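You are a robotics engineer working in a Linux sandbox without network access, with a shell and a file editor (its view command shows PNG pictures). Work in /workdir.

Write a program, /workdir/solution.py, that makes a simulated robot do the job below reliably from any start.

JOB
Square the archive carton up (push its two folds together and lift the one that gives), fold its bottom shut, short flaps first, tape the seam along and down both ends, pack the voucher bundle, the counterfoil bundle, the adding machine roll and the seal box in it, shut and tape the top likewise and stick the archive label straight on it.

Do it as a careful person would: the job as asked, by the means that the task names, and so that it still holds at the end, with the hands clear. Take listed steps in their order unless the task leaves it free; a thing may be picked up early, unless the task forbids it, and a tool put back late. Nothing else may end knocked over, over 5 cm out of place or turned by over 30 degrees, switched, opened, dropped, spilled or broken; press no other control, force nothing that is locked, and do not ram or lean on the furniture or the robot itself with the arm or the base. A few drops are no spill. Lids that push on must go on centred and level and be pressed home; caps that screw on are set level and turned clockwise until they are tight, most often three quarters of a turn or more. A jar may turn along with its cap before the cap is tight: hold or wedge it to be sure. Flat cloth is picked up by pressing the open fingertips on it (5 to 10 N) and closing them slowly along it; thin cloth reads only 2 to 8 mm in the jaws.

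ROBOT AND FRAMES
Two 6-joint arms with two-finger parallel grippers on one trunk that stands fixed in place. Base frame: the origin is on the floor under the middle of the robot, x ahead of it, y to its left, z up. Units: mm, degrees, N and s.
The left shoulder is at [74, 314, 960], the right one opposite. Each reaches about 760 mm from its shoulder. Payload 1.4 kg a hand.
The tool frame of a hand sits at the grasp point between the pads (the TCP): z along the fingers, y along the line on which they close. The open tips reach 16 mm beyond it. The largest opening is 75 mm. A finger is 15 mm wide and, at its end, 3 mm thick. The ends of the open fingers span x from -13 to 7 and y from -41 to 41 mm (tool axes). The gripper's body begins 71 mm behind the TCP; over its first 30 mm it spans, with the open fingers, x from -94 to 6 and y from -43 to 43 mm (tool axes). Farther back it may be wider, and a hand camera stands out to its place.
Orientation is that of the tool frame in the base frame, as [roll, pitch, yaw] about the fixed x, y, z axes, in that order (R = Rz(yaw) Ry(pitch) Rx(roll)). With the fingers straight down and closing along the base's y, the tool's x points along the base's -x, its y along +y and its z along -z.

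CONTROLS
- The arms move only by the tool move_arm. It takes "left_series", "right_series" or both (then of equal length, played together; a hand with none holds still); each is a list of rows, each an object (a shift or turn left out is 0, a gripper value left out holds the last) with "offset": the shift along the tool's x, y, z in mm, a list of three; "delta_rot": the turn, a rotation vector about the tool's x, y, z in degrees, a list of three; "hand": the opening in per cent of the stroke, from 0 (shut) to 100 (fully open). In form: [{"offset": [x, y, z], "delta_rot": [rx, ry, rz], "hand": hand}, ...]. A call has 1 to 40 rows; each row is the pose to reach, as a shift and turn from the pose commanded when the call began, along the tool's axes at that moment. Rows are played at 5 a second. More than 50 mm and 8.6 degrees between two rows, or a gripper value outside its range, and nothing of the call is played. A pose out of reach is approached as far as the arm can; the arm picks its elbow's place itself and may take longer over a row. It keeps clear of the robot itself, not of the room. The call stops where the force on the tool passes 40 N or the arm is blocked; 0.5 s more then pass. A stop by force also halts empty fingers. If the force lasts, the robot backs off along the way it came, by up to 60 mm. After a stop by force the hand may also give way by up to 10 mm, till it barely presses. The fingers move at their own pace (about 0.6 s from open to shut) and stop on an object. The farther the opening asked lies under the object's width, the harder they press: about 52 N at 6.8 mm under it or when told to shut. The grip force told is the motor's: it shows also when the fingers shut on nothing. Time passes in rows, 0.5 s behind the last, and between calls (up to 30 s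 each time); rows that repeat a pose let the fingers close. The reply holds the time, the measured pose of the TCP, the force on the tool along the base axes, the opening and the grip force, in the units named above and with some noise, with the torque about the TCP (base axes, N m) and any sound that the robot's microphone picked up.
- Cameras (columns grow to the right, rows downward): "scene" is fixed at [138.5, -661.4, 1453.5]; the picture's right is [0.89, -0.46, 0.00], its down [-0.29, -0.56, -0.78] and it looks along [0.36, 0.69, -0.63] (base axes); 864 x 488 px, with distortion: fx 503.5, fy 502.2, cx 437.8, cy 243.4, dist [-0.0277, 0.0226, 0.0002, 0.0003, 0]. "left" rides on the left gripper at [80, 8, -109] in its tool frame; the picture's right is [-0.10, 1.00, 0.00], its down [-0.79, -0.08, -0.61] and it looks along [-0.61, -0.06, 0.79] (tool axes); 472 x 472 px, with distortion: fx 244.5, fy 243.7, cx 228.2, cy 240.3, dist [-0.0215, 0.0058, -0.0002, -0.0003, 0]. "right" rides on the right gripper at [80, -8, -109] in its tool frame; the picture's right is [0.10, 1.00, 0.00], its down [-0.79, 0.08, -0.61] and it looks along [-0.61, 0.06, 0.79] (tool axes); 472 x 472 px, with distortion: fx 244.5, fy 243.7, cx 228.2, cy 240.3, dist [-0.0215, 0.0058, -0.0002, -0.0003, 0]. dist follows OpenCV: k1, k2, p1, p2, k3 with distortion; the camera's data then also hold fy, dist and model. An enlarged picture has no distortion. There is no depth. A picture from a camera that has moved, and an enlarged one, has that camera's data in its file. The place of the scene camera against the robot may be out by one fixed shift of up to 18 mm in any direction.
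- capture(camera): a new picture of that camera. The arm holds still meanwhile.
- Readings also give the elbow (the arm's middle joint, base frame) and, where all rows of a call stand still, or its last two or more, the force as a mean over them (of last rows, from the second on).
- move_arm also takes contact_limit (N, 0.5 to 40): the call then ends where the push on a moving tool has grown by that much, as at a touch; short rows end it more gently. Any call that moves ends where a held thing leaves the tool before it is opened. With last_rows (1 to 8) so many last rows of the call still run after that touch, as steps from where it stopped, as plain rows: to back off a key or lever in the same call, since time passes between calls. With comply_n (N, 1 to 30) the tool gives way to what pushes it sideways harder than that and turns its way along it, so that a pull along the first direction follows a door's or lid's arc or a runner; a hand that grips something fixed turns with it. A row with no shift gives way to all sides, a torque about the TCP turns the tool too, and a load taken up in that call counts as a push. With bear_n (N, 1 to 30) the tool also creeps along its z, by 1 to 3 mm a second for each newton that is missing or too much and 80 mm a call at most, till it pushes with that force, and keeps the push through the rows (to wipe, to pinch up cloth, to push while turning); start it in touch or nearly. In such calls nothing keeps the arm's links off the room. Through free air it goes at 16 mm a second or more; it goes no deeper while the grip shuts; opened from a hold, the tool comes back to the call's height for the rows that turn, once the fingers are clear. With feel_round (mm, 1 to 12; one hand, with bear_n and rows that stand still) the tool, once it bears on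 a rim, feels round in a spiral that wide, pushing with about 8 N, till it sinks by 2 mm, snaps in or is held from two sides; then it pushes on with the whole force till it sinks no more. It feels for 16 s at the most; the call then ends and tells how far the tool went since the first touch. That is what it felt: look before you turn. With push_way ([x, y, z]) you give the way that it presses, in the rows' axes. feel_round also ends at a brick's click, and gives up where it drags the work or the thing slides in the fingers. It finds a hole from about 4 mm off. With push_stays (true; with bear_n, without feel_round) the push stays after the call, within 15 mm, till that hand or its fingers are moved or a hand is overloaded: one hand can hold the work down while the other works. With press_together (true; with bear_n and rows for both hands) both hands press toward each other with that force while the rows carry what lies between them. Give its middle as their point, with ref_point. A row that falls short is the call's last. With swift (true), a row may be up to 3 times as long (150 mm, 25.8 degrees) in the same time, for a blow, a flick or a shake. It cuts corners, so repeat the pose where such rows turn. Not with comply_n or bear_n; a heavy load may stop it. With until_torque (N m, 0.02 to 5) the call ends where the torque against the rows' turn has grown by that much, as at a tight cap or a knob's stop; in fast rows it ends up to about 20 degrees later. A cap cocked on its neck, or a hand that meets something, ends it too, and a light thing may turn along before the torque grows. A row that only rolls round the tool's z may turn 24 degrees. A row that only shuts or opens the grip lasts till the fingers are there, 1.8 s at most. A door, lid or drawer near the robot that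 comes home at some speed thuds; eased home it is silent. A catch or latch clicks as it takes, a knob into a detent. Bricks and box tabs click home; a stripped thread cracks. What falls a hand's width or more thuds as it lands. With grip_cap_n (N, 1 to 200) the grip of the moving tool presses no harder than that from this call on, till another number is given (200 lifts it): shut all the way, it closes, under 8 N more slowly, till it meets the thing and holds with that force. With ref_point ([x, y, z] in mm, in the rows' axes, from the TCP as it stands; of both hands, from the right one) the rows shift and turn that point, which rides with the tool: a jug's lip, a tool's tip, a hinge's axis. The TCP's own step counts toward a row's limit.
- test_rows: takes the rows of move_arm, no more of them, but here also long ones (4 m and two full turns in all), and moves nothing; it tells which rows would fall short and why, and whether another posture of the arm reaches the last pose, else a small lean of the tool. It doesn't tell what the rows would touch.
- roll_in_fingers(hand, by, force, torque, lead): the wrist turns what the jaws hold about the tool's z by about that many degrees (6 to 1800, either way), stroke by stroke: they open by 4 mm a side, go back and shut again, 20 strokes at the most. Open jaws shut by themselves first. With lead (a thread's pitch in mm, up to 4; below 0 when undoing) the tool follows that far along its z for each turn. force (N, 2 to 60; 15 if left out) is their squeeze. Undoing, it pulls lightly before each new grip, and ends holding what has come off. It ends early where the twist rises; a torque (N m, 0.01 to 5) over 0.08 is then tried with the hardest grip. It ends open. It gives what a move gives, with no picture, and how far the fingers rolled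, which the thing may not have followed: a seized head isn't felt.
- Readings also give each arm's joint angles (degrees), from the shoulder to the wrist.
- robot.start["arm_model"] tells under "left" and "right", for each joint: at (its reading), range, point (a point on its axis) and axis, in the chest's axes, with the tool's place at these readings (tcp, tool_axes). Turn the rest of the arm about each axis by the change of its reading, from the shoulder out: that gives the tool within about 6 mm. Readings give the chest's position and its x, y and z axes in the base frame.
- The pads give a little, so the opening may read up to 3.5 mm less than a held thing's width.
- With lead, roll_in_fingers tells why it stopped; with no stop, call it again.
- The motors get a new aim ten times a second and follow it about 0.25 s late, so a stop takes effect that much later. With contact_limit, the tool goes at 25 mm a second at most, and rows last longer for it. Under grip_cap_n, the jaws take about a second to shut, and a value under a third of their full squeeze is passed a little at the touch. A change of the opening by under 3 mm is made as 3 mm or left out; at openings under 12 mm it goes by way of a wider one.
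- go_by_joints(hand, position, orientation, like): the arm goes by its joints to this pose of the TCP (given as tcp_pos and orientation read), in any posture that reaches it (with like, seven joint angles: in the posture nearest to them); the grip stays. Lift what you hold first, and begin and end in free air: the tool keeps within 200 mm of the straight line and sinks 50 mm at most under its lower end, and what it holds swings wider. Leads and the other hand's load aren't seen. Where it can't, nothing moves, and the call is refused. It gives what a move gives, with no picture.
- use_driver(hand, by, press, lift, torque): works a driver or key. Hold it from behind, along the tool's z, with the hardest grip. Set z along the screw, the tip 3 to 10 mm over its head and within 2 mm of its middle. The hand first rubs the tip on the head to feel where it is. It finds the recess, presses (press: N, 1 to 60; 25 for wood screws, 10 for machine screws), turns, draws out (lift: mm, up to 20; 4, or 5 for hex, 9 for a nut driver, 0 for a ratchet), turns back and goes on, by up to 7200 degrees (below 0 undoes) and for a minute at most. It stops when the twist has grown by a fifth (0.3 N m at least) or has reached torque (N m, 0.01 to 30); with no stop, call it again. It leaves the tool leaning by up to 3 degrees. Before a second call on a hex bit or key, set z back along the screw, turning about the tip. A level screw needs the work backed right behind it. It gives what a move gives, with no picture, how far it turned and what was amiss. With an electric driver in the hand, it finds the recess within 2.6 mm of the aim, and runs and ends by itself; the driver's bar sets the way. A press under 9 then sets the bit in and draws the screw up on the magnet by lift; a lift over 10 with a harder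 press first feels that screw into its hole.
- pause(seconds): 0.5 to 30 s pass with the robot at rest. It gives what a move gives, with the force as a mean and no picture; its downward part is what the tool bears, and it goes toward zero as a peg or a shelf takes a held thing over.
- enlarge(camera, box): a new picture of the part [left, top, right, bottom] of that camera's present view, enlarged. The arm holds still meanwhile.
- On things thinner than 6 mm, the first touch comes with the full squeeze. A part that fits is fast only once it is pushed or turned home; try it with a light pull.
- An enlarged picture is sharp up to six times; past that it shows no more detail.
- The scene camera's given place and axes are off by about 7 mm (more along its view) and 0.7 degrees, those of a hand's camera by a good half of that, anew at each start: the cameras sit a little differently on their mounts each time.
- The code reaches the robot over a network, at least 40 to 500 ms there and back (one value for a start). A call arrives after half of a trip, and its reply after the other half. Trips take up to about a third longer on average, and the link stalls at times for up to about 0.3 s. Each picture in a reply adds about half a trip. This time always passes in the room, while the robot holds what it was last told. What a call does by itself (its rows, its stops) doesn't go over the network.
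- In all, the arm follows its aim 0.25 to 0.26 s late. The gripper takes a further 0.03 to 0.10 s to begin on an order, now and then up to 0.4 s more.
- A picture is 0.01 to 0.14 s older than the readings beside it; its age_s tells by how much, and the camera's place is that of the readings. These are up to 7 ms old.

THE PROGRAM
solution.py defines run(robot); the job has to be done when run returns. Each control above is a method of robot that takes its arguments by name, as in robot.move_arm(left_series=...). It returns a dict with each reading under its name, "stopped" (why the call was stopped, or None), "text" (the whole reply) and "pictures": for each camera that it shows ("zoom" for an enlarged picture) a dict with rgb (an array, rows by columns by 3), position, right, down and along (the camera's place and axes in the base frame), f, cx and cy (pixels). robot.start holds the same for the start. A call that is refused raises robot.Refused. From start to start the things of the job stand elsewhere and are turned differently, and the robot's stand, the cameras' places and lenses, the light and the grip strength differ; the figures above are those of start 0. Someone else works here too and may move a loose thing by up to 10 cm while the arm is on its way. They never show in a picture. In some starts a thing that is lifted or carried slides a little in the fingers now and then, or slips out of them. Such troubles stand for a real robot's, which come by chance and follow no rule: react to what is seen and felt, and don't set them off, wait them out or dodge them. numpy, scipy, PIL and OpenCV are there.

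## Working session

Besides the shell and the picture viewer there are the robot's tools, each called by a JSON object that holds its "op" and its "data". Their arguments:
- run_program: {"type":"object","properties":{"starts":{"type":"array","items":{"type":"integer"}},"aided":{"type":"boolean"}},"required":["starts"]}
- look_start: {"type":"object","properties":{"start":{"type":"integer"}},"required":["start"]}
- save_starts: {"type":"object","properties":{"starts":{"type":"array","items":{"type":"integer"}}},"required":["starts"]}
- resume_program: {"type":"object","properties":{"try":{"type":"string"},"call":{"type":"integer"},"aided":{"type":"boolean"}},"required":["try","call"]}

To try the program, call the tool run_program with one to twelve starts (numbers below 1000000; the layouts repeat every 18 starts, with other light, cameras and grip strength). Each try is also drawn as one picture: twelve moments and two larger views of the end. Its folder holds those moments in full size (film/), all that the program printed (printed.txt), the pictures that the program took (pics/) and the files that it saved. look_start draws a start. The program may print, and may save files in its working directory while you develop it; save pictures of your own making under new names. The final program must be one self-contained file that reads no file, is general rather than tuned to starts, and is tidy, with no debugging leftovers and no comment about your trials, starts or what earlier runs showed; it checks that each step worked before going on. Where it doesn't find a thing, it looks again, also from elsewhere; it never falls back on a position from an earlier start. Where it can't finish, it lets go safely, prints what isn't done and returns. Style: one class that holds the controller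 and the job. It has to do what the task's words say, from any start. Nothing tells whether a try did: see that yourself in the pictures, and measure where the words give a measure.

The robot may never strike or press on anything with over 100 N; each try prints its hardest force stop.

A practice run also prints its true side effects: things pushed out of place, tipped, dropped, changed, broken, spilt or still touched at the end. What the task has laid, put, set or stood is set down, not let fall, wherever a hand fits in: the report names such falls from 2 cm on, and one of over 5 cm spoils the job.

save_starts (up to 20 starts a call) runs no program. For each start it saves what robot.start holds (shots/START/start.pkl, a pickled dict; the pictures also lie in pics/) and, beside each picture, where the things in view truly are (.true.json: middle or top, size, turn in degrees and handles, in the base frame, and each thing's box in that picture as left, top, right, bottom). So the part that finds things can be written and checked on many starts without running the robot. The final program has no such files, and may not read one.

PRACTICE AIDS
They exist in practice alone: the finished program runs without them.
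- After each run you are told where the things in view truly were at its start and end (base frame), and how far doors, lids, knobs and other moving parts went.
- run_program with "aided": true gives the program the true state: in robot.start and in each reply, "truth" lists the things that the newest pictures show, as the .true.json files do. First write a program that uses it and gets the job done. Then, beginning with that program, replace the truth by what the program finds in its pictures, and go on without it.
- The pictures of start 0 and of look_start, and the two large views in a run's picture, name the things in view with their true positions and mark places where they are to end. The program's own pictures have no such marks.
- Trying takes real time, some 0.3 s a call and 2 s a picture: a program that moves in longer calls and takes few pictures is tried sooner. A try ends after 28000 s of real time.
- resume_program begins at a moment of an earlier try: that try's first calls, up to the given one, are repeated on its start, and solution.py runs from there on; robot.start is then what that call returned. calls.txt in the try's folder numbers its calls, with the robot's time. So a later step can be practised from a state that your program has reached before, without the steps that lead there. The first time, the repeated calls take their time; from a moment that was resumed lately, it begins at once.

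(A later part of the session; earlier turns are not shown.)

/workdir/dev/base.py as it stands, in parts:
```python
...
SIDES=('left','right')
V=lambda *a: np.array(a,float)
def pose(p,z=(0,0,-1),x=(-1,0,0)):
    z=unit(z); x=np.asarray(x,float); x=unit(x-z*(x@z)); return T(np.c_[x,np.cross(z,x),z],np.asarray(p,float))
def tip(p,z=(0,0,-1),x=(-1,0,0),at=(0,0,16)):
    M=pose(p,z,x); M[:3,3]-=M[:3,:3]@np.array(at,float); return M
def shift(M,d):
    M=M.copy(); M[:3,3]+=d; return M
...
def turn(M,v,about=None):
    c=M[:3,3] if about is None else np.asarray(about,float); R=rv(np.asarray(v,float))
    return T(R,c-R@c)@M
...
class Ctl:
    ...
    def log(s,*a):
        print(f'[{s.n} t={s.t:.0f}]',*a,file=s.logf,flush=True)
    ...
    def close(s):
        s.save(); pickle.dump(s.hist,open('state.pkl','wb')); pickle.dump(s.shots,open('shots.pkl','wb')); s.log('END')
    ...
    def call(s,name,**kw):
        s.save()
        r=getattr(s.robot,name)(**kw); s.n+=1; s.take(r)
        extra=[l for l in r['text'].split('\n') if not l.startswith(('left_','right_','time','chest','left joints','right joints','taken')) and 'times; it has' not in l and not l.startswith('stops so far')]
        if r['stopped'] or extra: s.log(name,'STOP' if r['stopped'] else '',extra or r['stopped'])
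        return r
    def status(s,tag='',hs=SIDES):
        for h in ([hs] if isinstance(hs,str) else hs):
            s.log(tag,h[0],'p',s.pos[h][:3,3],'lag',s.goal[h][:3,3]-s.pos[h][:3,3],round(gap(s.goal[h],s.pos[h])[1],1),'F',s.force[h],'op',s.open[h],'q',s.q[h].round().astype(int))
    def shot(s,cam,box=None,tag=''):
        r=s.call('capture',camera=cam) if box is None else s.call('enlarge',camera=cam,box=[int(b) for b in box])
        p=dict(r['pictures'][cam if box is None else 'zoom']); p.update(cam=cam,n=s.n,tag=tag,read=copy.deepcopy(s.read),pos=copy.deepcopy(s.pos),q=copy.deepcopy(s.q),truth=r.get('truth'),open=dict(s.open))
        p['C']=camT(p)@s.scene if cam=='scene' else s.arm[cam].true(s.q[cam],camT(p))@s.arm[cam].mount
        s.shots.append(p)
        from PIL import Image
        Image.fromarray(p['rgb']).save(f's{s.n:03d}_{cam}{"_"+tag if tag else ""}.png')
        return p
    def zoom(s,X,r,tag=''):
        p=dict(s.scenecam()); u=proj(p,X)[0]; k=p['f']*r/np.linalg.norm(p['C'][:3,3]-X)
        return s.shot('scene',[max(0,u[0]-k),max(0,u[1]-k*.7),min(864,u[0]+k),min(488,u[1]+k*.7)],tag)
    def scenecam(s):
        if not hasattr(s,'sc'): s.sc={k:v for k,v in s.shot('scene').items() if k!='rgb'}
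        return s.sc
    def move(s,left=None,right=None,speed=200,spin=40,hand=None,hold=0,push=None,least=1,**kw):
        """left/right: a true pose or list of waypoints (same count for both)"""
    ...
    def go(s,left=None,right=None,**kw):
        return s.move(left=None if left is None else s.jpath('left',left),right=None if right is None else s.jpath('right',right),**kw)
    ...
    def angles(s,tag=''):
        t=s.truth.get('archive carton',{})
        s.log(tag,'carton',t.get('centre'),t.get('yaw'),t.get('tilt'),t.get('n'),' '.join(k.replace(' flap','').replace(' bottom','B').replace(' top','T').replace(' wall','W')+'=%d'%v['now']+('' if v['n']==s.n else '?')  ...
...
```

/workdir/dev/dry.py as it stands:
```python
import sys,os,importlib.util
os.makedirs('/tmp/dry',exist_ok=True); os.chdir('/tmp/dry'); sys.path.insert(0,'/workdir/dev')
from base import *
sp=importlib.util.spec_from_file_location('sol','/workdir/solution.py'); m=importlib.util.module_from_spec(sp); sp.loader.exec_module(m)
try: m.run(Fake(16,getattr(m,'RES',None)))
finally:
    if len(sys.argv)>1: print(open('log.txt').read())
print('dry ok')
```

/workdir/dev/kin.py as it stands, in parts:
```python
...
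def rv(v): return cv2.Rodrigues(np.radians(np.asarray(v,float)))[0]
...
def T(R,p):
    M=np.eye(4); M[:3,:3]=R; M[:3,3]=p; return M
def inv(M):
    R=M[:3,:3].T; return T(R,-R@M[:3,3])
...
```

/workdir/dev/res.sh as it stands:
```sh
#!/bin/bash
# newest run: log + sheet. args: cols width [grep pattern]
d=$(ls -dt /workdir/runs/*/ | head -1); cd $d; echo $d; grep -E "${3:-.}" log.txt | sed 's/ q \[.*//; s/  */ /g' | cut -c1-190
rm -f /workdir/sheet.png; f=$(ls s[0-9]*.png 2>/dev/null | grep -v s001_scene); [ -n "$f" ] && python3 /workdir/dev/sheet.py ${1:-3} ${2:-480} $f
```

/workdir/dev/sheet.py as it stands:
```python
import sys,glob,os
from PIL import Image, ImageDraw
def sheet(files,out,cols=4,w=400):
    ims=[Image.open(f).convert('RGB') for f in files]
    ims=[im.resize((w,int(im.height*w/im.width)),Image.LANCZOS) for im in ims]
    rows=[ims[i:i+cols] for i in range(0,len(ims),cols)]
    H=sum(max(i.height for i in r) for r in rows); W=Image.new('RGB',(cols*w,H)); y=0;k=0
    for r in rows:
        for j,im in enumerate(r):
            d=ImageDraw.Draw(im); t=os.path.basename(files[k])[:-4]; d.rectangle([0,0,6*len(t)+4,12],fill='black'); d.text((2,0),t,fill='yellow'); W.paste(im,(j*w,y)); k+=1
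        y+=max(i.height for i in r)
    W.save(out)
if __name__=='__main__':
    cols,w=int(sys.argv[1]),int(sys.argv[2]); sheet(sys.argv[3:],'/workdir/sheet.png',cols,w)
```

{"op": "resume_program", "data": {"try": "016_start16", "call": 15, "aided": true}}

```text
start 16: the program ran to its end; ended at 41 s after 11 calls; force stops 0; side effects: tape gun is still touched; archive carton left is still touched; picture: runs/017_start16/film.png
truly, at the start (base frame, mm): archive carton middle [480.0, -10.0, 752.0], turned -90.0 degrees; voucher bundle middle [394.0, 282.0, 776.0], turned -99.0 degrees; archive carton inside top [440.0, -10.0, 828.0], turned -90.0 degrees; counterfoil bundle middle [590.0, 251.0, 774.0], turned -99.0 degrees; adding machine roll middle [499.0, 310.0, 781.0], turned -99.0 degrees; seal box middle [485.0, 223.0, 777.0], turned -99.0 degrees; archive label middle [413.0, -400.0, 837.0], turned -90.0 degrees; label feeder middle [439.0, -400.0, 799.0], turned -90.0 degrees; tape board middle [495.0, -470.0, 764.0], turned -90.0 degrees; red tape gun middle [559.0, -472.0, 791.0], turned -90.0 degrees; archive carton right bottom flap middle [400.0, -195.0, 754.0], turned to -0.0 degrees (shut 90.0, open 0.0); archive carton back bottom flap middle [396.0, -160.0, 761.0], turned to 0.0 degrees (shut 90.0, open 0.0); goods board middle [495.0, 266.0, 764.0], turned -99.0 degrees; archive carton back wall middle [480.0, -160.0, 761.0], turned to 178.0 degrees (shut 90.0, open 0.0)
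truly, at the end (base frame, mm): archive carton middle [480.0, -10.0, 752.0], turned -90.0 degrees; voucher bundle middle [394.0, 282.0, 776.0], turned -99.0 degrees; archive carton inside top [441.0, -10.0, 828.0], turned -90.0 degrees; counterfoil bundle middle [590.0, 251.0, 774.0], turned -99.0 degrees; seal box middle [485.0, 223.0, 777.0], turned -99.0 degrees; archive label middle [413.0, -400.0, 837.0], turned -90.0 degrees; archive carton left wall middle [480.0, 25.0, 758.0], turned to 2.0 degrees (shut 90.0, open 0.0); red tape gun middle [479.0, -116.0, 936.0], turned -86.0 degrees; archive carton left bottom flap middle [400.0, 25.0, 758.0], turned to 0.0 degrees (shut 90.0, open 0.0); archive carton left top flap middle [560.0, 25.0, 758.0], turned to 0.0 degrees (shut 90.0, open 0.0); archive carton front bottom flap middle [396.0, -10.0, 752.0], turned to 0.0 degrees (shut 90.0, open 0.0); archive carton front top flap middle [564.0, -11.0, 752.0], turned to 0.0 degrees (shut 90.0, open 0.0); goods board middle [495.0, 266.0, 764.0], turned -99.0 degrees; stationery drawer middle [464.0, -50.0, 637.0], slid to 0.0 (shut 0.0, open 270.0); archive carton back wall middle [480.0, -160.0, 761.0], turned to 178.0 degrees (shut 90.0, open 0.0); archive carton back bottom flap middle [396.0, -160.0, 761.0], turned to 0.0 degrees (shut 90.0, open 0.0)
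truly, parts that move: archive carton right bottom flap turns from 90 (shut) to 0 (open) degrees: -0 at the start, -0 to -0 on the way, -0 at the end; archive carton back bottom flap turns from 90 (shut) to 0 (open) degrees: 0 at the start, 0 to 0 on the way, 0 at the end; archive carton back wall turns from 90 (shut) to 0 (open) degrees: 178 at the start, 178 to 178 on the way, 178 at the end; archive carton left wall turns from 90 (shut) to 0 (open) degrees: 2 at the start, 2 to 2 on the way, 2 at the end; archive carton left bottom flap turns from 90 (shut) to 0 (open) degrees: 0 at the start, 0 to 0 on the way, 0 at the end; archive carton left top flap turns from 90 (shut) to 0 (open) degrees: 0 at the start, 0 to 0 on the way, 0 at the end; archive carton front bottom flap turns from 90 (shut) to 0 (open) degrees: 0 at the start, 0 to 0 on the way, 0 at the end; archive carton front top flap turns from 90 (shut) to 0 (open) degrees: 0 at the start, 0 to 0 on the way, 0 at the end
```

```bash
cd /workdir; dev/res.sh 3 520 | sed 's/backB.*//'
```

```text
/workdir/runs/017_start16/
[16 t=26] up roller [ 475.7 -243.7 855.4] u [ -1.1 -14.5 -55.4] w [-57.3 0. 1.1] F [ 0.6 1.2 -3.2] T [18. 10. 0.]
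[16 t=26] carton [480.0, -10.0, 752.0] -90.0 0 16 
[17 t=28] near roller [ 473.9 -243.6 785.7] u [ -1.2 -14.6 -55.4] w [-57.3 0. 1.3] F [ 1. 0.8 -3.4] T [17. 14. -2.]
[17 t=28] carton [480.0, -10.0, 752.0] -90.0 0 17 
[18 t=30] press roller [ 477. -245.4 774.1] u [ -0.5 -14.9 -55.3] w [-57.3 -0.4 0.6] F [-1.1 -0.3 3.2] T [ 1. 13. 3.]
[18 t=30] carton [480.0, -10.0, 752.0] -90.0 0 18 
[19 t=32] -225 roller [ 477.1 -234.4 773.9] u [ -0.7 -16.1 -55. ] w [-57.3 0.5 0.6] F [-1.2 -2.3 0.7] T [-13. 0. 1.]
[19 t=32] carton [480.0, -10.0, 752.0] -90.0 0 19 
[20 t=33] -195 roller [ 477.2 -204.4 773.9] u [ -0.4 -16.1 -55. ] w [-57.3 0.4 0.3] F [-0.4 -1.6 0.9] T [-13. -1. -2.]
[20 t=33] carton [480.0, -10.0, 752.0] -90.0 0 20 
[21 t=35] -155 roller [ 476.9 -166.6 773.8] u [ -0.7 -16.6 -54.8] w [-57.3 0.2 0.7] F [-0.9 -1.7 2.5] T [-11. 5. 1.]
[21 t=35] carton [480.0, -10.0, 752.0] -90.0 0 21 
[22 t=37] -115 roller [ 477.5 -128.1 773.8] u [ -0.6 -16.8 -54.8] w [-57.3 0.4 0.5] F [-0.6 -1.5 1.7] T [-13. 4. 2.]
[22 t=37] carton [480.0, -10.0, 752.0] -90.0 0 22 
[24 t=40] lift roller [ 477. -104.4 786.3] u [ -0.3 -14.8 -55.3] w [-57.3 -0.1 0.4] F [ 0.2 -1.1 -5.1] T [17. 8. 1.]
[24 t=40] carton [480.0, -10.0, 752.0] -90.0 0 24 
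[26 t=40] END
```

View /workdir/sheet.png

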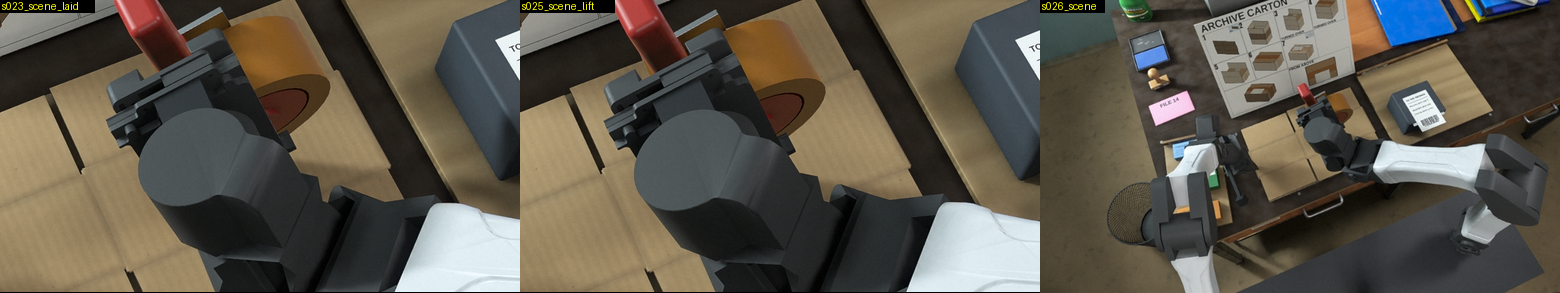

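```bash
cd /workdir; cat > solution.py <<'E'
import sys
sys.path.insert(0,'/workdir/dev')
from base import *
RES=('017_start16',26)
def run(robot):
    c=Ctl(robot,RES)
    try:
        b=np.radians(20); GT=pose((-193,33,16),(np.sin(b),0,-np.cos(b)),(1,0,0)); a=c.arm['right']
        def G(p,lam): return T(rv([-lam,0,0])@np.array([[0,0,-1],[0,-1,0],[-1,0,0.]]),p)@GT
        def st(t):
            M=c.pos['right']@inv(GT); c.log(t,'roller',M[:3,3],'u',M[:3,0]*57.3,'w',M[:3,2]*57.3,'F',c.force['right'],'T',c.torque['right']*100); c.angles()
        c.move(left=tip((480,80,860),(.2,-.6,-1)),push=False)
        c.go(left=pose((400,70,860),(.5,-.8,-.45),(.3,-.5,1)) if 0 else pose((430,80,830),(.3,-.8,-.6),(-1,0,0)))
        c.shot('left')
        c.move(right=G((480,-85,830),15),speed=40); st('lift')
        c.shot('left'); c.shot('left',(100,0,340,240)); c.zoom(V(480,-180,780),160,'lift')
    finally: c.close()
E
python3 dev/dry.py
```

```text
dry ok
```

{"op": "resume_program", "data": {"try": "017_start16", "call": 26, "aided": true}}

```text
start 16: the program ran to its end; ended at 49 s after 7 calls; force stops 0; side effects: tape gun is still touched; picture: runs/018_start16/film.png
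truly, at the start (base frame, mm): archive carton middle [480.0, -10.0, 752.0], turned -90.0 degrees; voucher bundle middle [394.0, 282.0, 776.0], turned -99.0 degrees; archive carton inside top [440.0, -10.0, 828.0], turned -90.0 degrees; counterfoil bundle middle [590.0, 251.0, 774.0], turned -99.0 degrees; adding machine roll middle [499.0, 310.0, 781.0], turned -99.0 degrees; seal box middle [485.0, 223.0, 777.0], turned -99.0 degrees; archive label middle [413.0, -400.0, 837.0], turned -90.0 degrees; label feeder middle [439.0, -400.0, 799.0], turned -90.0 degrees; tape board middle [495.0, -470.0, 764.0], turned -90.0 degrees; red tape gun middle [559.0, -472.0, 791.0], turned -90.0 degrees; archive carton right bottom flap middle [400.0, -195.0, 754.0], turned to -0.0 degrees (shut 90.0, open 0.0); archive carton back bottom flap middle [396.0, -160.0, 761.0], turned to 0.0 degrees (shut 90.0, open 0.0); goods board middle [495.0, 266.0, 764.0], turned -99.0 degrees; archive carton back wall middle [480.0, -160.0, 761.0], turned to 178.0 degrees (shut 90.0, open 0.0)
truly, at the end (base frame, mm): archive carton middle [480.0, -10.0, 752.0], turned -90.0 degrees; voucher bundle middle [394.0, 282.0, 776.0], turned -99.0 degrees; archive carton inside top [441.0, -10.0, 828.0], turned -90.0 degrees; counterfoil bundle middle [590.0, 251.0, 774.0], turned -99.0 degrees; adding machine roll middle [499.0, 310.0, 781.0], turned -99.0 degrees; seal box middle [485.0, 223.0, 777.0], turned -99.0 degrees; archive label middle [413.0, -400.0, 837.0], turned -90.0 degrees; red tape gun middle [479.0, -97.0, 974.0], turned -87.0 degrees; archive carton left bottom flap middle [400.0, 25.0, 758.0], turned to 0.0 degrees (shut 90.0, open 0.0); archive carton left wall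 middle [480.0, 25.0, 758.0], turned to 2.0 degrees (shut 90.0, open 0.0); archive carton front bottom flap middle [396.0, -10.0, 752.0], turned to 0.0 degrees (shut 90.0, open 0.0); archive carton left top flap middle [560.0, 25.0, 758.0], turned to 0.0 degrees (shut 90.0, open 0.0); archive carton front top flap middle [564.0, -10.0, 752.0], turned to 0.0 degrees (shut 90.0, open 0.0); goods board middle [495.0, 266.0, 764.0], turned -99.0 degrees; stationery drawer middle [464.0, -50.0, 637.0], slid to 0.0 (shut 0.0, open 270.0); archive carton back bottom flap middle [396.0, -160.0, 761.0], turned to 0.0 degrees (shut 90.0, open 0.0)
truly, parts that move: archive carton right bottom flap turns from 90 (shut) to 0 (open) degrees: -0 at the start, -0 to -0 on the way, -0 at the end; archive carton back bottom flap turns from 90 (shut) to 0 (open) degrees: 0 at the start, 0 to 0 on the way, 0 at the end; archive carton back wall turns from 90 (shut) to 0 (open) degrees: 178 at the start, 178 to 178 on the way, 178 at the end; archive carton left wall turns from 90 (shut) to 0 (open) degrees: 2 at the start, 2 to 2 on the way, 2 at the end; archive carton left bottom flap turns from 90 (shut) to 0 (open) degrees: 0 at the start, 0 to 0 on the way, 0 at the end; archive carton left top flap turns from 90 (shut) to 0 (open) degrees: 0 at the start, 0 to 0 on the way, 0 at the end; archive carton front bottom flap turns from 90 (shut) to 0 (open) degrees: 0 at the start, 0 to 0 on the way, 0 at the end; archive carton front top flap turns from 90 (shut) to 0 (open) degrees: 0 at the start, 0 to 0 on the way, 0 at the end
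```

```bash
cd /workdir; dev/res.sh 4 400 | sed 's/backB.*//'; ls runs/018*/film
```

```text
/workdir/runs/018_start16/
[30 t=47] lift roller [477.5 -87.5 825.3] u [ -0.7 -15. -55.3] w [-57.3 -0.1 0.7] F [ 0.3 -0.7 -5.6] T [17. 9. -1.]
[30 t=47] carton [480.0, -10.0, 752.0] -90.0 0 30 
[33 t=47] END
00_23s.png
01_23s.png
02_30s.png
03_30s.png
04_35s.png
05_35s.png
06_41s.png
07_41s.png
08_47s.png
09_47s.png
10_49s.png
11_49s.png
```

View /workdir/sheet.png

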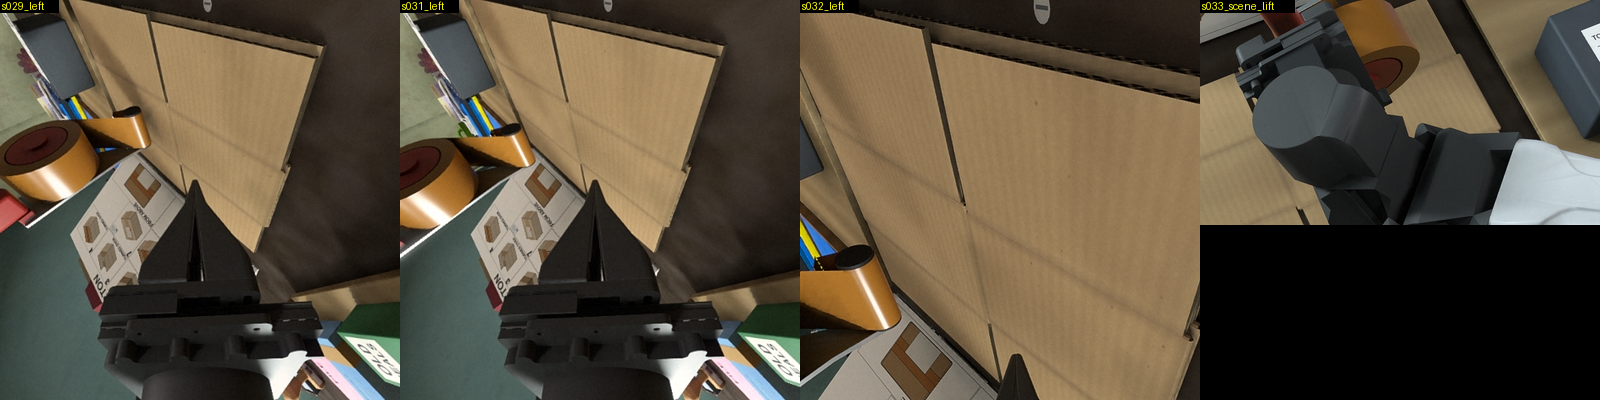

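View /workdir/runs/018_start16/film.png

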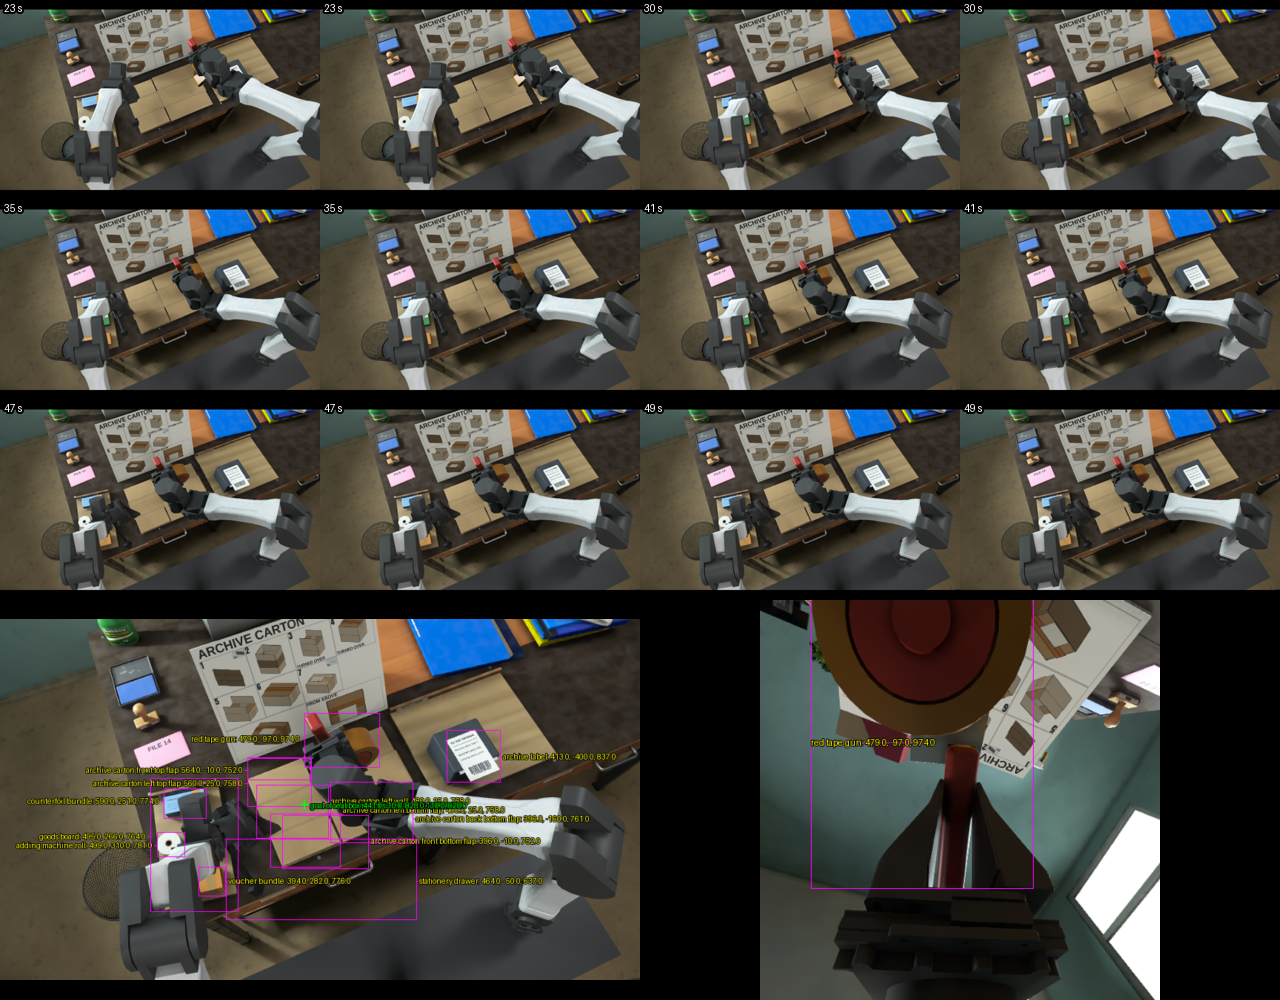

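```bash
cd /workdir
cat > solution.py <<'E'
import sys
sys.path.insert(0,'/workdir/dev')
from base import *
def run(robot):
    c=Ctl(robot)
    try:
        c.scenecam()
        def R(p,t=15,o=.15): return turn(tip(p,(o,0,-1),(-.4,1,0),(7,0,14)),(-t,0,0),p)
        def L(p,t=30,w=3): return turn(tip(p,(0.1,0,-1),(-1,0,0),(3,w,15)),(-t,0,0),p)
        def arc(a):
            t=np.interp(a,[14,45,90,150],[17,25,42,30]); r=np.radians(a); d=np.interp(a,[14,45,90,150],[11,18,20,16])
            K=V(480,-116,753)+153*V(0,-np.cos(r),np.sin(r))+V(0,0,3)
            return R(K-d*V(0,np.sin(np.radians(t)),np.cos(np.radians(t))),t,.15+a/400)
        c.go(left=L((480,120,900)),right=R((480,-282,900)),hand={'left':0,'right':0})
        c.move(left=[L((480,120,770)),L((480,120,750))],right=[R((480,-282,770)),R((480,-282,751))])
        c.move(left=L((480,107,750)),right=R((480,-272,751)),speed=25,push={'left':(0,-5,-1),'right':(0,5,0)},hold=3)
        c.move(right=R((480,-270,785),17),speed=25)
        c.move(left=c.goal['left'],right=c.goal['right'],push={'left':(0,-26,-1),'right':(0,26,-2)},least=10); c.status(); c.angles()
        last=14
        for a,H,Vv in ((25,14,4),(40,9,4),(60,6,4),(85,3,6)):
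            c.move(left=c.goal['left'],right=[arc(x) for x in np.linspace(last,a,4)[1:]],speed=70,push={'left':(0,-H*.8,-1),'right':(0,H,-Vv)}); last=a; c.status(a,'right'); c.angles()
        c.move(left=[L((480,125,760)),L((470,190,900))],push=False); c.status(); c.angles()
        c.go(left=tip((400,280,950),(.3,0,-1)))
        for a,H,Vv in ((105,1,6),(125,0,4),(146,0,3)):
            c.move(right=[arc(x) for x in np.linspace(last,a,4)[1:]],speed=70,push={'right':(0,H,-Vv)}); last=a; c.status(a,'right'); c.angles()
        c.zoom(V(480,-50,790),330,'over')
        c.move(right=[arc(x) for x in (130,115,100)]+[shift(arc(90),(0,-30,30))],speed=80,push=False); c.angles('free')
        c.zoom(V(480,-50,790),330,'end')
    finally: c.close()
E
python3 dev/dry.py
```

```text
dry ok
```

{"op": "run_program", "data": {"starts": [16], "aided": true}}

```text
start 16: the program ran to its end; ended at 36 s after 18 calls; force stops 0; side effects: none; picture: runs/019_start16/film.png
truly, at the start (base frame, mm): archive carton middle [480.0, -10.0, 752.0], turned -90.0 degrees; voucher bundle middle [394.0, 282.0, 776.0], turned -99.0 degrees; archive carton inside top [440.0, -10.0, 828.0], turned -90.0 degrees; counterfoil bundle middle [590.0, 251.0, 774.0], turned -99.0 degrees; adding machine roll middle [499.0, 310.0, 781.0], turned -99.0 degrees; seal box middle [485.0, 223.0, 777.0], turned -99.0 degrees; archive label middle [413.0, -400.0, 837.0], turned -90.0 degrees; label feeder middle [439.0, -400.0, 799.0], turned -90.0 degrees; tape board middle [495.0, -470.0, 764.0], turned -90.0 degrees; red tape gun middle [559.0, -472.0, 791.0], turned -90.0 degrees; archive carton right bottom flap middle [400.0, -195.0, 754.0], turned to -0.0 degrees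 (shut 90.0, open 0.0); archive carton back bottom flap middle [396.0, -160.0, 761.0], turned to 0.0 degrees (shut 90.0, open 0.0); goods board middle [495.0, 266.0, 764.0], turned -99.0 degrees; archive carton back wall middle [480.0, -160.0, 761.0], turned to 178.0 degrees (shut 90.0, open 0.0)
truly, at the end (base frame, mm): archive carton middle [488.0, 65.0, 752.0], turned -98.0 degrees; voucher bundle middle [395.0, 283.0, 776.0], turned -98.0 degrees; archive carton inside top [449.0, 71.0, 828.0], turned -98.0 degrees; counterfoil bundle middle [590.0, 255.0, 774.0], turned -98.0 degrees; adding machine roll middle [499.0, 313.0, 781.0], turned -98.0 degrees; seal box middle [487.0, 228.0, 777.0], turned -99.0 degrees; archive label middle [413.0, -400.0, 837.0], turned -90.0 degrees; archive carton right wall middle [467.0, -77.0, 821.0], turned to 64.4 degrees (shut 90.0, open 0.0); archive carton back wall middle [479.0, 1.0, 891.0], turned to 115.6 degrees (shut 90.0, open 0.0); archive carton right bottom flap middle [388.0, -65.0, 820.0], turned to -0.1 degrees (shut 90.0, open 0.0); archive carton back top flap middle [562.0, -11.0, 891.0], turned to -0.0 degrees (shut 90.0, open 0.0); archive carton back bottom flap middle [396.0, 14.0, 890.0], turned to 1.6 degrees (shut 90.0, open 0.0); archive carton left bottom flap middle [421.0, 156.0, 822.0], turned to -0.4 degrees (shut 90.0, open 0.0); archive carton left wall middle [500.0, 144.0, 822.0], turned to 64.4 degrees (shut 90.0, open 0.0); goods board middle [496.0, 270.0, 764.0], turned -98.0 degrees; archive carton left top flap middle [579.0, 131.0, 822.0], turned to 1.4 degrees (shut 90.0, open 0.0)
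truly, parts that move: archive carton right bottom flap turns from 90 (shut) to 0 (open) degrees: -0 at the start, -0.1 to -0 on the way, -0.1 at the end; archive carton back bottom flap turns from 90 (shut) to 0 (open) degrees: 0 at the start, 0 to 4.5 on the way, 1.6 at the end; archive carton back wall turns from 90 (shut) to 0 (open) degrees: 178 at the start, 55.8 to 178 on the way, 115.6 at the end; archive carton left wall turns from 90 (shut) to 0 (open) degrees: 2 at the start, 2 to 124.2 on the way, 64.4 at the end; archive carton left bottom flap turns from 90 (shut) to 0 (open) degrees: 0 at the start, -0.4 to 0 on the way, -0.4 at the end; archive carton left top flap turns from 90 (shut) to 0 (open) degrees: 0 at the start, 0 to 1.4 on the way, 1.4 at the end; archive carton back top flap turns from 90 (shut) to 0 (open) degrees: 0 at the start, 0 to 0 on the way, -0 at the end; archive carton front bottom flap turns from 90 (shut) to 0 (open) degrees: 0 at the start, 0 to 1.3 on the way, 1.3 at the end
```

```bash
cd /workdir; dev/res.sh 2 600 | sed 's/backB.*leftW/leftW/'
```

```text
/workdir/runs/019_start16/
[6 t=14] l p [480.6 101.3 767.4] lag [ 0.9 10.7 -2.7] 2.1 F [-0.5 23.6 2.1] op 0.0
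[6 t=14] r p [ 480.9 -256.2 804. ] lag [ -0.4 -15.9 -3.5] 3.2 F [ 2.7 -22.8 3.2] op 0.0
[6 t=14] carton [480.0, -6.0, 752.0] -90.0 0 6 leftW=15 rightB=0
[7 t=15] 25 r p [ 477.2 -253. 817.7] lag [ 2.4 -7.5 5.9] 2.1 F [ 0.8 -10.3 1.8] op 0.0
[7 t=15] carton [480.0, -4.0, 752.0] -91.0 0 7 leftW=20 rightB=0
[8 t=16] 40 r p [ 476.7 -236.7 848.7] lag [ 2.3 -3.5 5.8] 1.1 F [-0.3 -8.2 3.4] op 0.0
[8 t=16] carton [479.0, -3.0, 752.0] -91.0 0 8 leftW=34 rightB=0
[9 t=18] 60 r p [ 477.1 -198.5 887.7] lag [ 1.3 -2. 0.3] 0.9 F [-0.5 -5.3 4.8] op 0.0
[9 t=18] carton [479.0, -4.0, 752.0] -91.0 0 9 leftW=55 rightB=0
[10 t=21] 85 r p [ 477.6 -138.8 911. ] lag [-0.1 0.8 -2.7] 0.3 F [-2.7 -5.3 6.3] op 0.0
[10 t=21] carton [479.0, -4.0, 753.0] -91.0 1 10 leftW=80 rightB=0
[11 t=22] l p [469.5 193.7 910.6] lag [2. 1.3 4. ] 0.4 F [-0.5 -0.9 -0.3] op 0.0
[11 t=22] r p [ 477.6 -138.7 911.1] lag [-0.1 0.7 -2.9] 0.4 F [-1.5 -4.2 8. ] op 0.0
[11 t=22] carton [479.0, -4.0, 752.0] -91.0 0 11 leftW=79 rightB=0
[13 t=26] 105 r p [469.6 -98.3 899. ] lag [ 7.3 13.6 4.9] 3.7 F [-0.8 -3.6 4.1] op 0.0
[13 t=26] carton [490.0, 74.0, 752.0] -97.0 0 13 leftW=63 rightB=0
[14 t=29] 125 r p [472.6 -64.1 909.4] lag [ 3.7 28.2 -27.5] 6.1 F [-3.4 -3.6 11.5] op 0.0
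[14 t=29] carton [491.0, 74.0, 752.0] -97.0 0 14 leftW=78 rightB=0
[15 t=31] 146 r p [475.5 5.9 844.3] lag [ 0.2 -2.1 -1.8] 1.4 F [-1.9 -3.1 2.5] op 0.0
[15 t=31] carton [488.0, 66.0, 753.0] -98.0 1 15 leftW=124 rightB=0
[17 t=35] free carton [488.0, 65.0, 752.0] -98.0 0 17 leftW=64 rightB=0 rightT=0 rightW=64
[18 t=35] END
```

View /workdir/sheet.png

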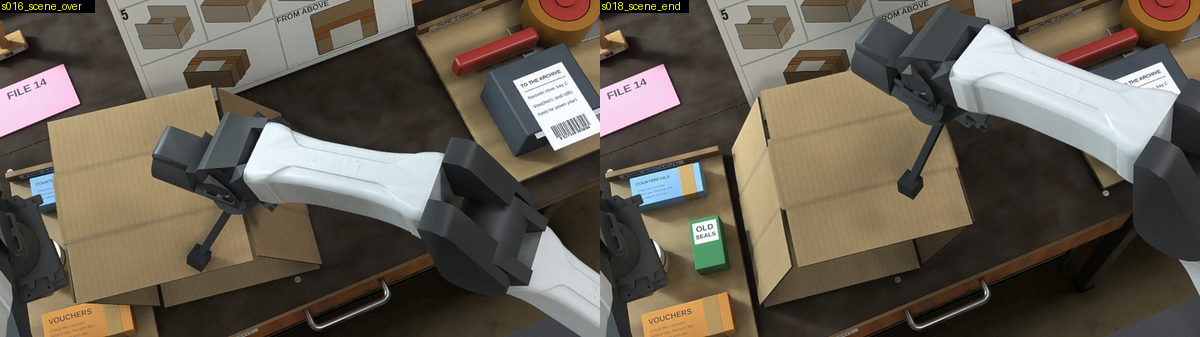

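```bash
cd /workdir
cat > solution.py <<'E'
import sys
sys.path.insert(0,'/workdir/dev')
from base import *
def run(robot):
    c=Ctl(robot)
    try:
        c.scenecam()
        def R(p,psi=0,t=2,o=.15,d=12):
            r=np.radians(psi); k=(-(2+d)*np.sin(r),(3+.29*d)*np.cos(r),14-d)
            return turn(tip(p,(o,0,-1),(-np.cos(r),-np.sin(r),0),k),(-t,0,0),p)
        def L(p,t=30,w=3): return turn(tip(p,(0.1,0,-1),(-1,0,0),(3,w,15)),(-t,0,0),p)
        def arc(a):
            r=np.radians(a); K=V(480,-116,753)+153*V(0,-np.cos(r),np.sin(r))+V(0,0,3)
            return R(K,np.interp(a,[35,70],[0,85]),np.interp(a,[14,60,85,110,150],[2,2,14,14,0]),.15+a/400,np.interp(a,[14,45,90,150],[11,16,20,20]))
        c.go(left=L((480,120,900)),right=R((480,-286,900)),hand={'left':0,'right':0})
        c.move(left=[L((480,120,770)),L((480,120,750))],right=[R((480,-286,780)),R((480,-286,762))])
        c.move(left=L((480,107,750)),right=R((480,-272,762)),speed=25,push={'left':(0,-5,-1),'right':(0,5,0)},hold=3); c.status()
        c.move(right=R((480,-268,797)),speed=25)
        c.move(left=c.goal['left'],right=c.goal['right'],push={'left':(0,-26,-1),'right':(0,26,-2)},least=10); c.status(); c.angles()
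        last=14
        for a,H,Vv in ((25,14,4),(40,9,4),(55,7,5),(70,6,8),(88,3.5,14)):
            c.move(left=c.goal['left'],right=[arc(x) for x in np.linspace(last,a,4)[1:]],speed=70,push={'left':(0,-H*.6,-1),'right':(0,H,-Vv)}); last=a; c.status(a,'right'); c.angles()
        c.zoom(V(480,-100,880),130,'88')
        c.move(left=[L((480,125,760)),L((470,190,900))],push=False); c.status(); c.angles()
        c.go(left=tip((400,280,950),(.3,0,-1)))
        for a,H,Vv in ((100,1,13),(115,0,8),(130,0.5,4.5),(148,0.5,3.5)):
            c.move(right=[arc(x) for x in np.linspace(last,a,4)[1:]],speed=70,push={'right':(0,H,-Vv)}); last=a; c.status(a,'right'); c.angles()
        c.zoom(V(480,-50,790),330,'over')
        c.move(right=[arc(x) for x in (130,115,100)]+[shift(arc(90),(0,-30,30))],speed=80,push=False); c.angles('free')
        c.zoom(V(480,-50,790),330,'end')
    finally: c.close()
E
python3 dev/dry.py
```

```text
dry ok
```

{"op": "run_program", "data": {"starts": [16], "aided": true}}

```text
start 16: the program ran to its end; ended at 39 s after 21 calls; force stops 0; side effects: none; picture: runs/020_start16/film.png
truly, at the start (base frame, mm): archive carton middle [480.0, -10.0, 752.0], turned -90.0 degrees; voucher bundle middle [394.0, 282.0, 776.0], turned -99.0 degrees; archive carton inside top [440.0, -10.0, 828.0], turned -90.0 degrees; counterfoil bundle middle [590.0, 251.0, 774.0], turned -99.0 degrees; adding machine roll middle [499.0, 310.0, 781.0], turned -99.0 degrees; seal box middle [485.0, 223.0, 777.0], turned -99.0 degrees; archive label middle [413.0, -400.0, 837.0], turned -90.0 degrees; label feeder middle [439.0, -400.0, 799.0], turned -90.0 degrees; tape board middle [495.0, -470.0, 764.0], turned -90.0 degrees;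 red tape gun middle [559.0, -472.0, 791.0], turned -90.0 degrees; archive carton right bottom flap middle [400.0, -195.0, 754.0], turned to -0.0 degrees (shut 90.0, open 0.0); archive carton back bottom flap middle [396.0, -160.0, 761.0], turned to 0.0 degrees (shut 90.0, open 0.0); goods board middle [495.0, 266.0, 764.0], turned -99.0 degrees; archive carton back wall middle [480.0, -160.0, 761.0], turned to 178.0 degrees (shut 90.0, open 0.0)
truly, at the end (base frame, mm): archive carton middle [493.0, 27.0, 752.0], turned -88.0 degrees; voucher bundle middle [394.0, 282.0, 776.0], turned -99.0 degrees; counterfoil bundle middle [590.0, 251.0, 774.0], turned -99.0 degrees; adding machine roll middle [499.0, 310.0, 781.0], turned -99.0 degrees; seal box middle [485.0, 223.0, 777.0], turned -99.0 degrees; archive label middle [413.0, -400.0, 837.0], turned -90.0 degrees; archive carton right wall middle [497.0, -91.0, 828.0], turned to 85.5 degrees (shut 90.0, open 0.0); archive carton right bottom flap middle [417.0, -94.0, 828.0], turned to -0.0 degrees (shut 90.0, open 0.0); archive carton right top flap middle [577.0, -88.0, 828.0], turned to -0.0 degrees (shut 90.0, open 0.0); archive carton back wall middle [493.0, 15.0, 905.0], turned to 94.5 degrees (shut 90.0, open 0.0); archive carton back bottom flap middle [409.0, 12.0, 905.0], turned to -0.0 degrees (shut 90.0, open 0.0); archive carton left bottom flap middle [409.0, 130.0, 829.0], turned to -0.0 degrees (shut 90.0, open 0.0); archive carton back top flap middle [577.0, 18.0, 905.0], turned to -0.0 degrees (shut 90.0, open 0.0); archive carton left wall middle [489.0, 133.0, 829.0], turned to 85.5 degrees (shut 90.0, open 0.0); goods board middle [495.0, 266.0, 764.0], turned -99.0 degrees; archive carton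 left top flap middle [569.0, 136.0, 829.0], turned to -0.0 degrees (shut 90.0, open 0.0)
truly, parts that move: archive carton right bottom flap turns from 90 (shut) to 0 (open) degrees: -0 at the start, -0 to -0 on the way, -0 at the end; archive carton back bottom flap turns from 90 (shut) to 0 (open) degrees: 0 at the start, 0 to 0 on the way, -0 at the end; archive carton back wall turns from 90 (shut) to 0 (open) degrees: 178 at the start, 45 to 178 on the way, 94.5 at the end; archive carton left wall turns from 90 (shut) to 0 (open) degrees: 2 at the start, 2 to 135 on the way, 85.5 at the end; archive carton left bottom flap turns from 90 (shut) to 0 (open) degrees: 0 at the start, 0 to 0 on the way, -0 at the end; archive carton left top flap turns from 90 (shut) to 0 (open) degrees: 0 at the start, 0 to 0 on the way, -0 at the end; archive carton back top flap turns from 90 (shut) to 0 (open) degrees: 0 at the start, 0 to 0 on the way, -0 at the end; archive carton front bottom flap turns from 90 (shut) to 0 (open) degrees: 0 at the start, 0 to 0 on the way, 0 at the end
```

```bash
cd /workdir; dev/res.sh 3 500 | sed 's/backB.*leftW/leftW/'
```

```text
/workdir/runs/020_start16/
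[4 t=8] l p [480.5 107.3 765.5] lag [ 1. 4.7 -0.8] 1.5 F [-1.2 3.7 0.2] op 0.0
[4 t=8] r p [ 479.3 -269.6 765.3] lag [ 0.3 -8.8 -1.1] 2.4 F [-0.6 -3.7 -0.1] op 0.0
[6 t=14] l p [480. 99.5 767.8] lag [ 1.5 12.6 -3.1] 2.3 F [ 3.1 22.7 -1. ] op 0.0
[6 t=14] r p [ 478.1 -257.5 801.3] lag [ 1.6 -16.9 -2.1] 3.6 F [ -0.4 -22.7 3.1] op 0.0
[6 t=14] carton [479.0, -8.0, 752.0] -90.0 0 6 leftW=15 rightB=0
[7 t=15] 25 r p [ 478.5 -253.4 816.7] lag [ 1.2 -7.9 5.4] 2.4 F [ 2.6 -12.5 3.1] op 0.0
[7 t=15] carton [479.0, -5.0, 752.0] -90.0 0 7 leftW=22 rightB=0
[8 t=17] 40 r p [ 478.7 -237.2 848.7] lag [-0.3 -3.9 4.3] 0.9 F [-0.3 -7.5 3.1] op 0.0
[8 t=17] carton [479.0, -4.0, 752.0] -90.0 0 8 leftW=36 rightB=0
[9 t=19] 55 r p [ 482.3 -216.2 876.8] lag [-6.5 -1.9 0.8] 1.6 F [-1.6 -6.4 3.6] op 0.0
[9 t=19] carton [479.0, -4.0, 752.0] -90.0 0 9 leftW=50 rightB=0
[10 t=21] 70 r p [ 487.7 -183.8 899.2] lag [-7.3 -5.1 -1.3] 2.0 F [-0.6 -5.9 7.4] op 0.0
[10 t=21] carton [479.0, -5.0, 752.0] -90.0 0 10 leftW=66 rightB=0
[11 t=23] 88 r p [ 486.7 -143.3 910.6] lag [-5.6 -0.6 -2.1] 2.2 F [-1.2 -5.5 13.7] op 0.0
[11 t=23] carton [479.0, -5.0, 753.0] -90.0 1 11 leftW=81 rightB=0
[13 t=26] l p [470.2 192.6 912. ] lag [1.2 2.4 2.7] 0.2 F [-4. 0.5 -0.6] op 0.0
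[13 t=26] r p [ 486.8 -143. 910.6] lag [-5.7 -0.9 -2.1] 2.2 F [-0.2 -4.3 14.5] op 0.0
[13 t=26] carton [479.0, -5.0, 752.0] -90.0 0 13 leftW=81 rightB=0
[15 t=29] 100 r p [ 486.8 -107.2 911.2] lag [-5.5 -4.9 -5. ] 2.4 F [-2.6 -0.4 13.8] op 0.0
[15 t=29] carton [479.0, -4.0, 752.0] -90.0 0 15 leftW=95 rightB=0
[16 t=30] 115 r p [481.6 -62.9 883.1] lag [ -0.1 -11.1 10.5] 2.6 F [1. 0.2 2.8] op 0.0
[16 t=30] carton [477.0, -4.0, 752.0] -90.0 0 16 leftW=120 rightB=0
[17 t=32] 130 r p [474.3 -40.6 856.9] lag [ 7.4 0.5 13.2] 2.7 F [2.6 1.2 1.2] op 0.0
[17 t=32] carton [476.0, -1.0, 752.0] -91.0 0 17 leftW=133 rightB=0
[18 t=34] 148 r p [490.1 -9.3 849.3] lag [ -8.1 1. -17.7] 2.7 F [-0.1 -0.1 10. ] op 0.0
[18 t=34] carton [493.0, 26.0, 752.0] -88.0 0 18 leftW=135 rightB=0
[20 t=39] free carton [493.0, 27.0, 752.0] -88.0 0 20 leftW=85 rightB=0 rightT=0 rightW=85
[21 t=39] END
```

View /workdir/sheet.png

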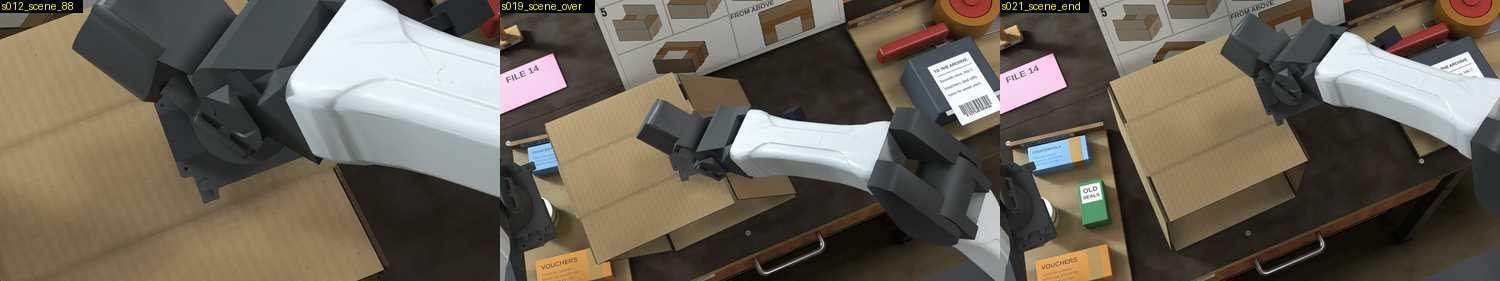

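```bash
cd /workdir
cat > dev/steps.py <<'E'
from base import *
SG={'left':1,'right':-1}
def square(c):
    def R(p,psi=0,t=2,o=.15,d=12):
        r=np.radians(psi); k=(-(2+d)*np.sin(r),(3+.29*d)*np.cos(r),14-d)
        return turn(tip(p,(o,0,-1),(-np.cos(r),-np.sin(r),0),k),(-t,0,0),p)
    def L(p,t=30,w=3): return turn(tip(p,(0.1,0,-1),(-1,0,0),(3,w,15)),(-t,0,0),p)
    def arc(a):
        r=np.radians(a); K=V(480,-116,753)+153*V(0,-np.cos(r),np.sin(r))+V(0,0,3)
        return R(K,np.interp(a,[35,70],[0,85]),np.interp(a,[14,60,85,110,150],[2,2,14,14,0]),.15+a/400,np.interp(a,[14,45,90,150],[11,16,20,20]))
    c.go(left=L((480,120,900)),right=R((480,-286,900)),hand={'left':0,'right':0})
    c.move(left=[L((480,120,770)),L((480,120,750))],right=[R((480,-286,780)),R((480,-286,762))])
    c.move(left=L((480,107,750)),right=R((480,-272,762)),speed=25,push={'left':(0,-5,-1),'right':(0,5,0)},hold=3)
    c.move(right=R((480,-268,797)),speed=25)
    c.move(left=c.goal['left'],right=c.goal['right'],push={'left':(0,-26,-1),'right':(0,26,-2)},least=10)
    last=14
    for a,H,Vv in ((25,14,4),(40,9,4),(70,6,8),(88,3.5,14)):
        c.move(left=c.goal['left'],right=[arc(x) for x in np.linspace(last,a,4)[1:]],speed=70,push={'left':(0,-H*.6,-1),'right':(0,H,-Vv)}); last=a
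    c.move(left=[L((480,125,760)),L((470,190,900))],push=False)
    c.go(left=tip((400,280,950),(.3,0,-1)))
    for a,H,Vv in ((100,1,13),(115,0,7),(132,0,6)):
        c.move(right=[arc(x) for x in np.linspace(last,a,4)[1:]],speed=70,push={'right':(0,H,-Vv)}); last=a
    c.status(a,'right'); c.angles(); c.call('pause',seconds=6)
    c.move(right=[arc(x) for x in (115,100)]+[shift(arc(90),(0,-30,30))],speed=80,push=False); c.angles('free')
def clamp(h,C,pitch,out=0,g=42,yaw=0):
    R=rv([0,0,yaw]); n=R@V(0,-SG[h],0); f=np.radians(pitch); p=R@V(np.sin(f),0,-np.cos(f)); g=np.radians(g)
    return tip(V(*C)-n*(112+out),np.cos(g)*n+np.sin(g)*p,np.sin(g)*n-np.cos(g)*p,(7,0,14))
def both(f): return {h:f(h) for h in SIDES}
E
cat > solution.py <<'E'
import sys
sys.path.insert(0,'/workdir/dev')
from steps import *
def run(robot):
    c=Ctl(robot)
    try:
        c.scenecam(); square(c)
        C=V(477,-6,828)
        c.move(right=shift(c.goal['right'],(-20,-60,30)))
        c.go(**both(lambda h:clamp(h,C+V(0,0,110),60,45)),hand={'left':100,'right':100})
        c.move(**both(lambda h:clamp(h,C,68,22))); c.status()
        F=7; push=both(lambda h:(0,-SG[h]*F,0))
        c.move(**both(lambda h:clamp(h,C,68,0)),speed=30,push=push,hold=2); c.status(); c.angles()
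        c.zoom(C,330,'clamp')
        D=V(440,-70,0)
        c.move(**both(lambda h:[clamp(h,C+V(0,0,30),68),clamp(h,(450,-30,895),55),clamp(h,D+V(0,0,915),23),clamp(h,D+V(0,0,905),-5),clamp(h,D+V(0,0,890),-22)]),speed=100,spin=30); c.status(); c.angles()
        c.zoom(C,330,'rolled')
        c.move(**both(lambda h:clamp(h,D+V(0,0,870),-22)),speed=40); c.status(); c.angles()
        c.move(**both(lambda h:clamp(h,D+V(0,0,870),-22,25)),speed=40,push=False); c.angles()
        c.move(**both(lambda h:clamp(h,D+V(0,0,950),10,90)))
        c.zoom(C,330,'stands'); c.angles()
    finally: c.close()
E
python3 dev/dry.py v | grep ' p '
```

```text
[15 t=29] 132 r p [467.5 -38.2 839.7] lag [14.2  2.2 26.6] 4.9 F [0 0 0] op 0.0 q [ 43  49  71  49 110 -43]
[20 t=41]  l p [473.3 143.2 829.3] lag [-0.2 -0.1  0.3] 0.0 F [0 0 0] op 75.0 q [  1  49 136 -77  44  88]
[20 t=41]  r p [ 473.2 -155.1  829.7] lag [-0.1 -0.  -0.1] 0.0 F [0 0 0] op 75.0 q [ -1  49 132 -69  42  93]
[21 t=43]  l p [458.8 102.7 833.7] lag [14.3 18.4 -4.1] 5.4 F [0 0 0] op 75.0 q [  7  49 136 -78  44  90]
[21 t=43]  r p [ 458.5 -113.7  833.7] lag [ 14.7 -19.4  -4.1] 5.4 F [0 0 0] op 75.0 q [  5  49 132 -71  42  95]
[23 t=48]  l p [438.3  40.5 904. ] lag [  3.3  16.6 -10.2] 3.8 F [0 0 0] op 75.0 q [ 15  41  90  51  37 107]
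[23 t=48]  r p [ 440.8 -179.9  902. ] lag [  0.8 -17.1  -8.1] 3.1 F [0 0 0] op 75.0 q [-5 49 79 82 43 85]
[25 t=49]  l p [438.4  40.4 884.2] lag [  3.1  16.7 -10.3] 3.8 F [0 0 0] op 75.0 q [ 15  43  92  48  37 107]
[25 t=49]  r p [ 440.7 -179.9  881.9] lag [  0.9 -17.2  -8.1] 3.1 F [0 0 0] op 75.0 q [-5 51 80 79 43 85]
```

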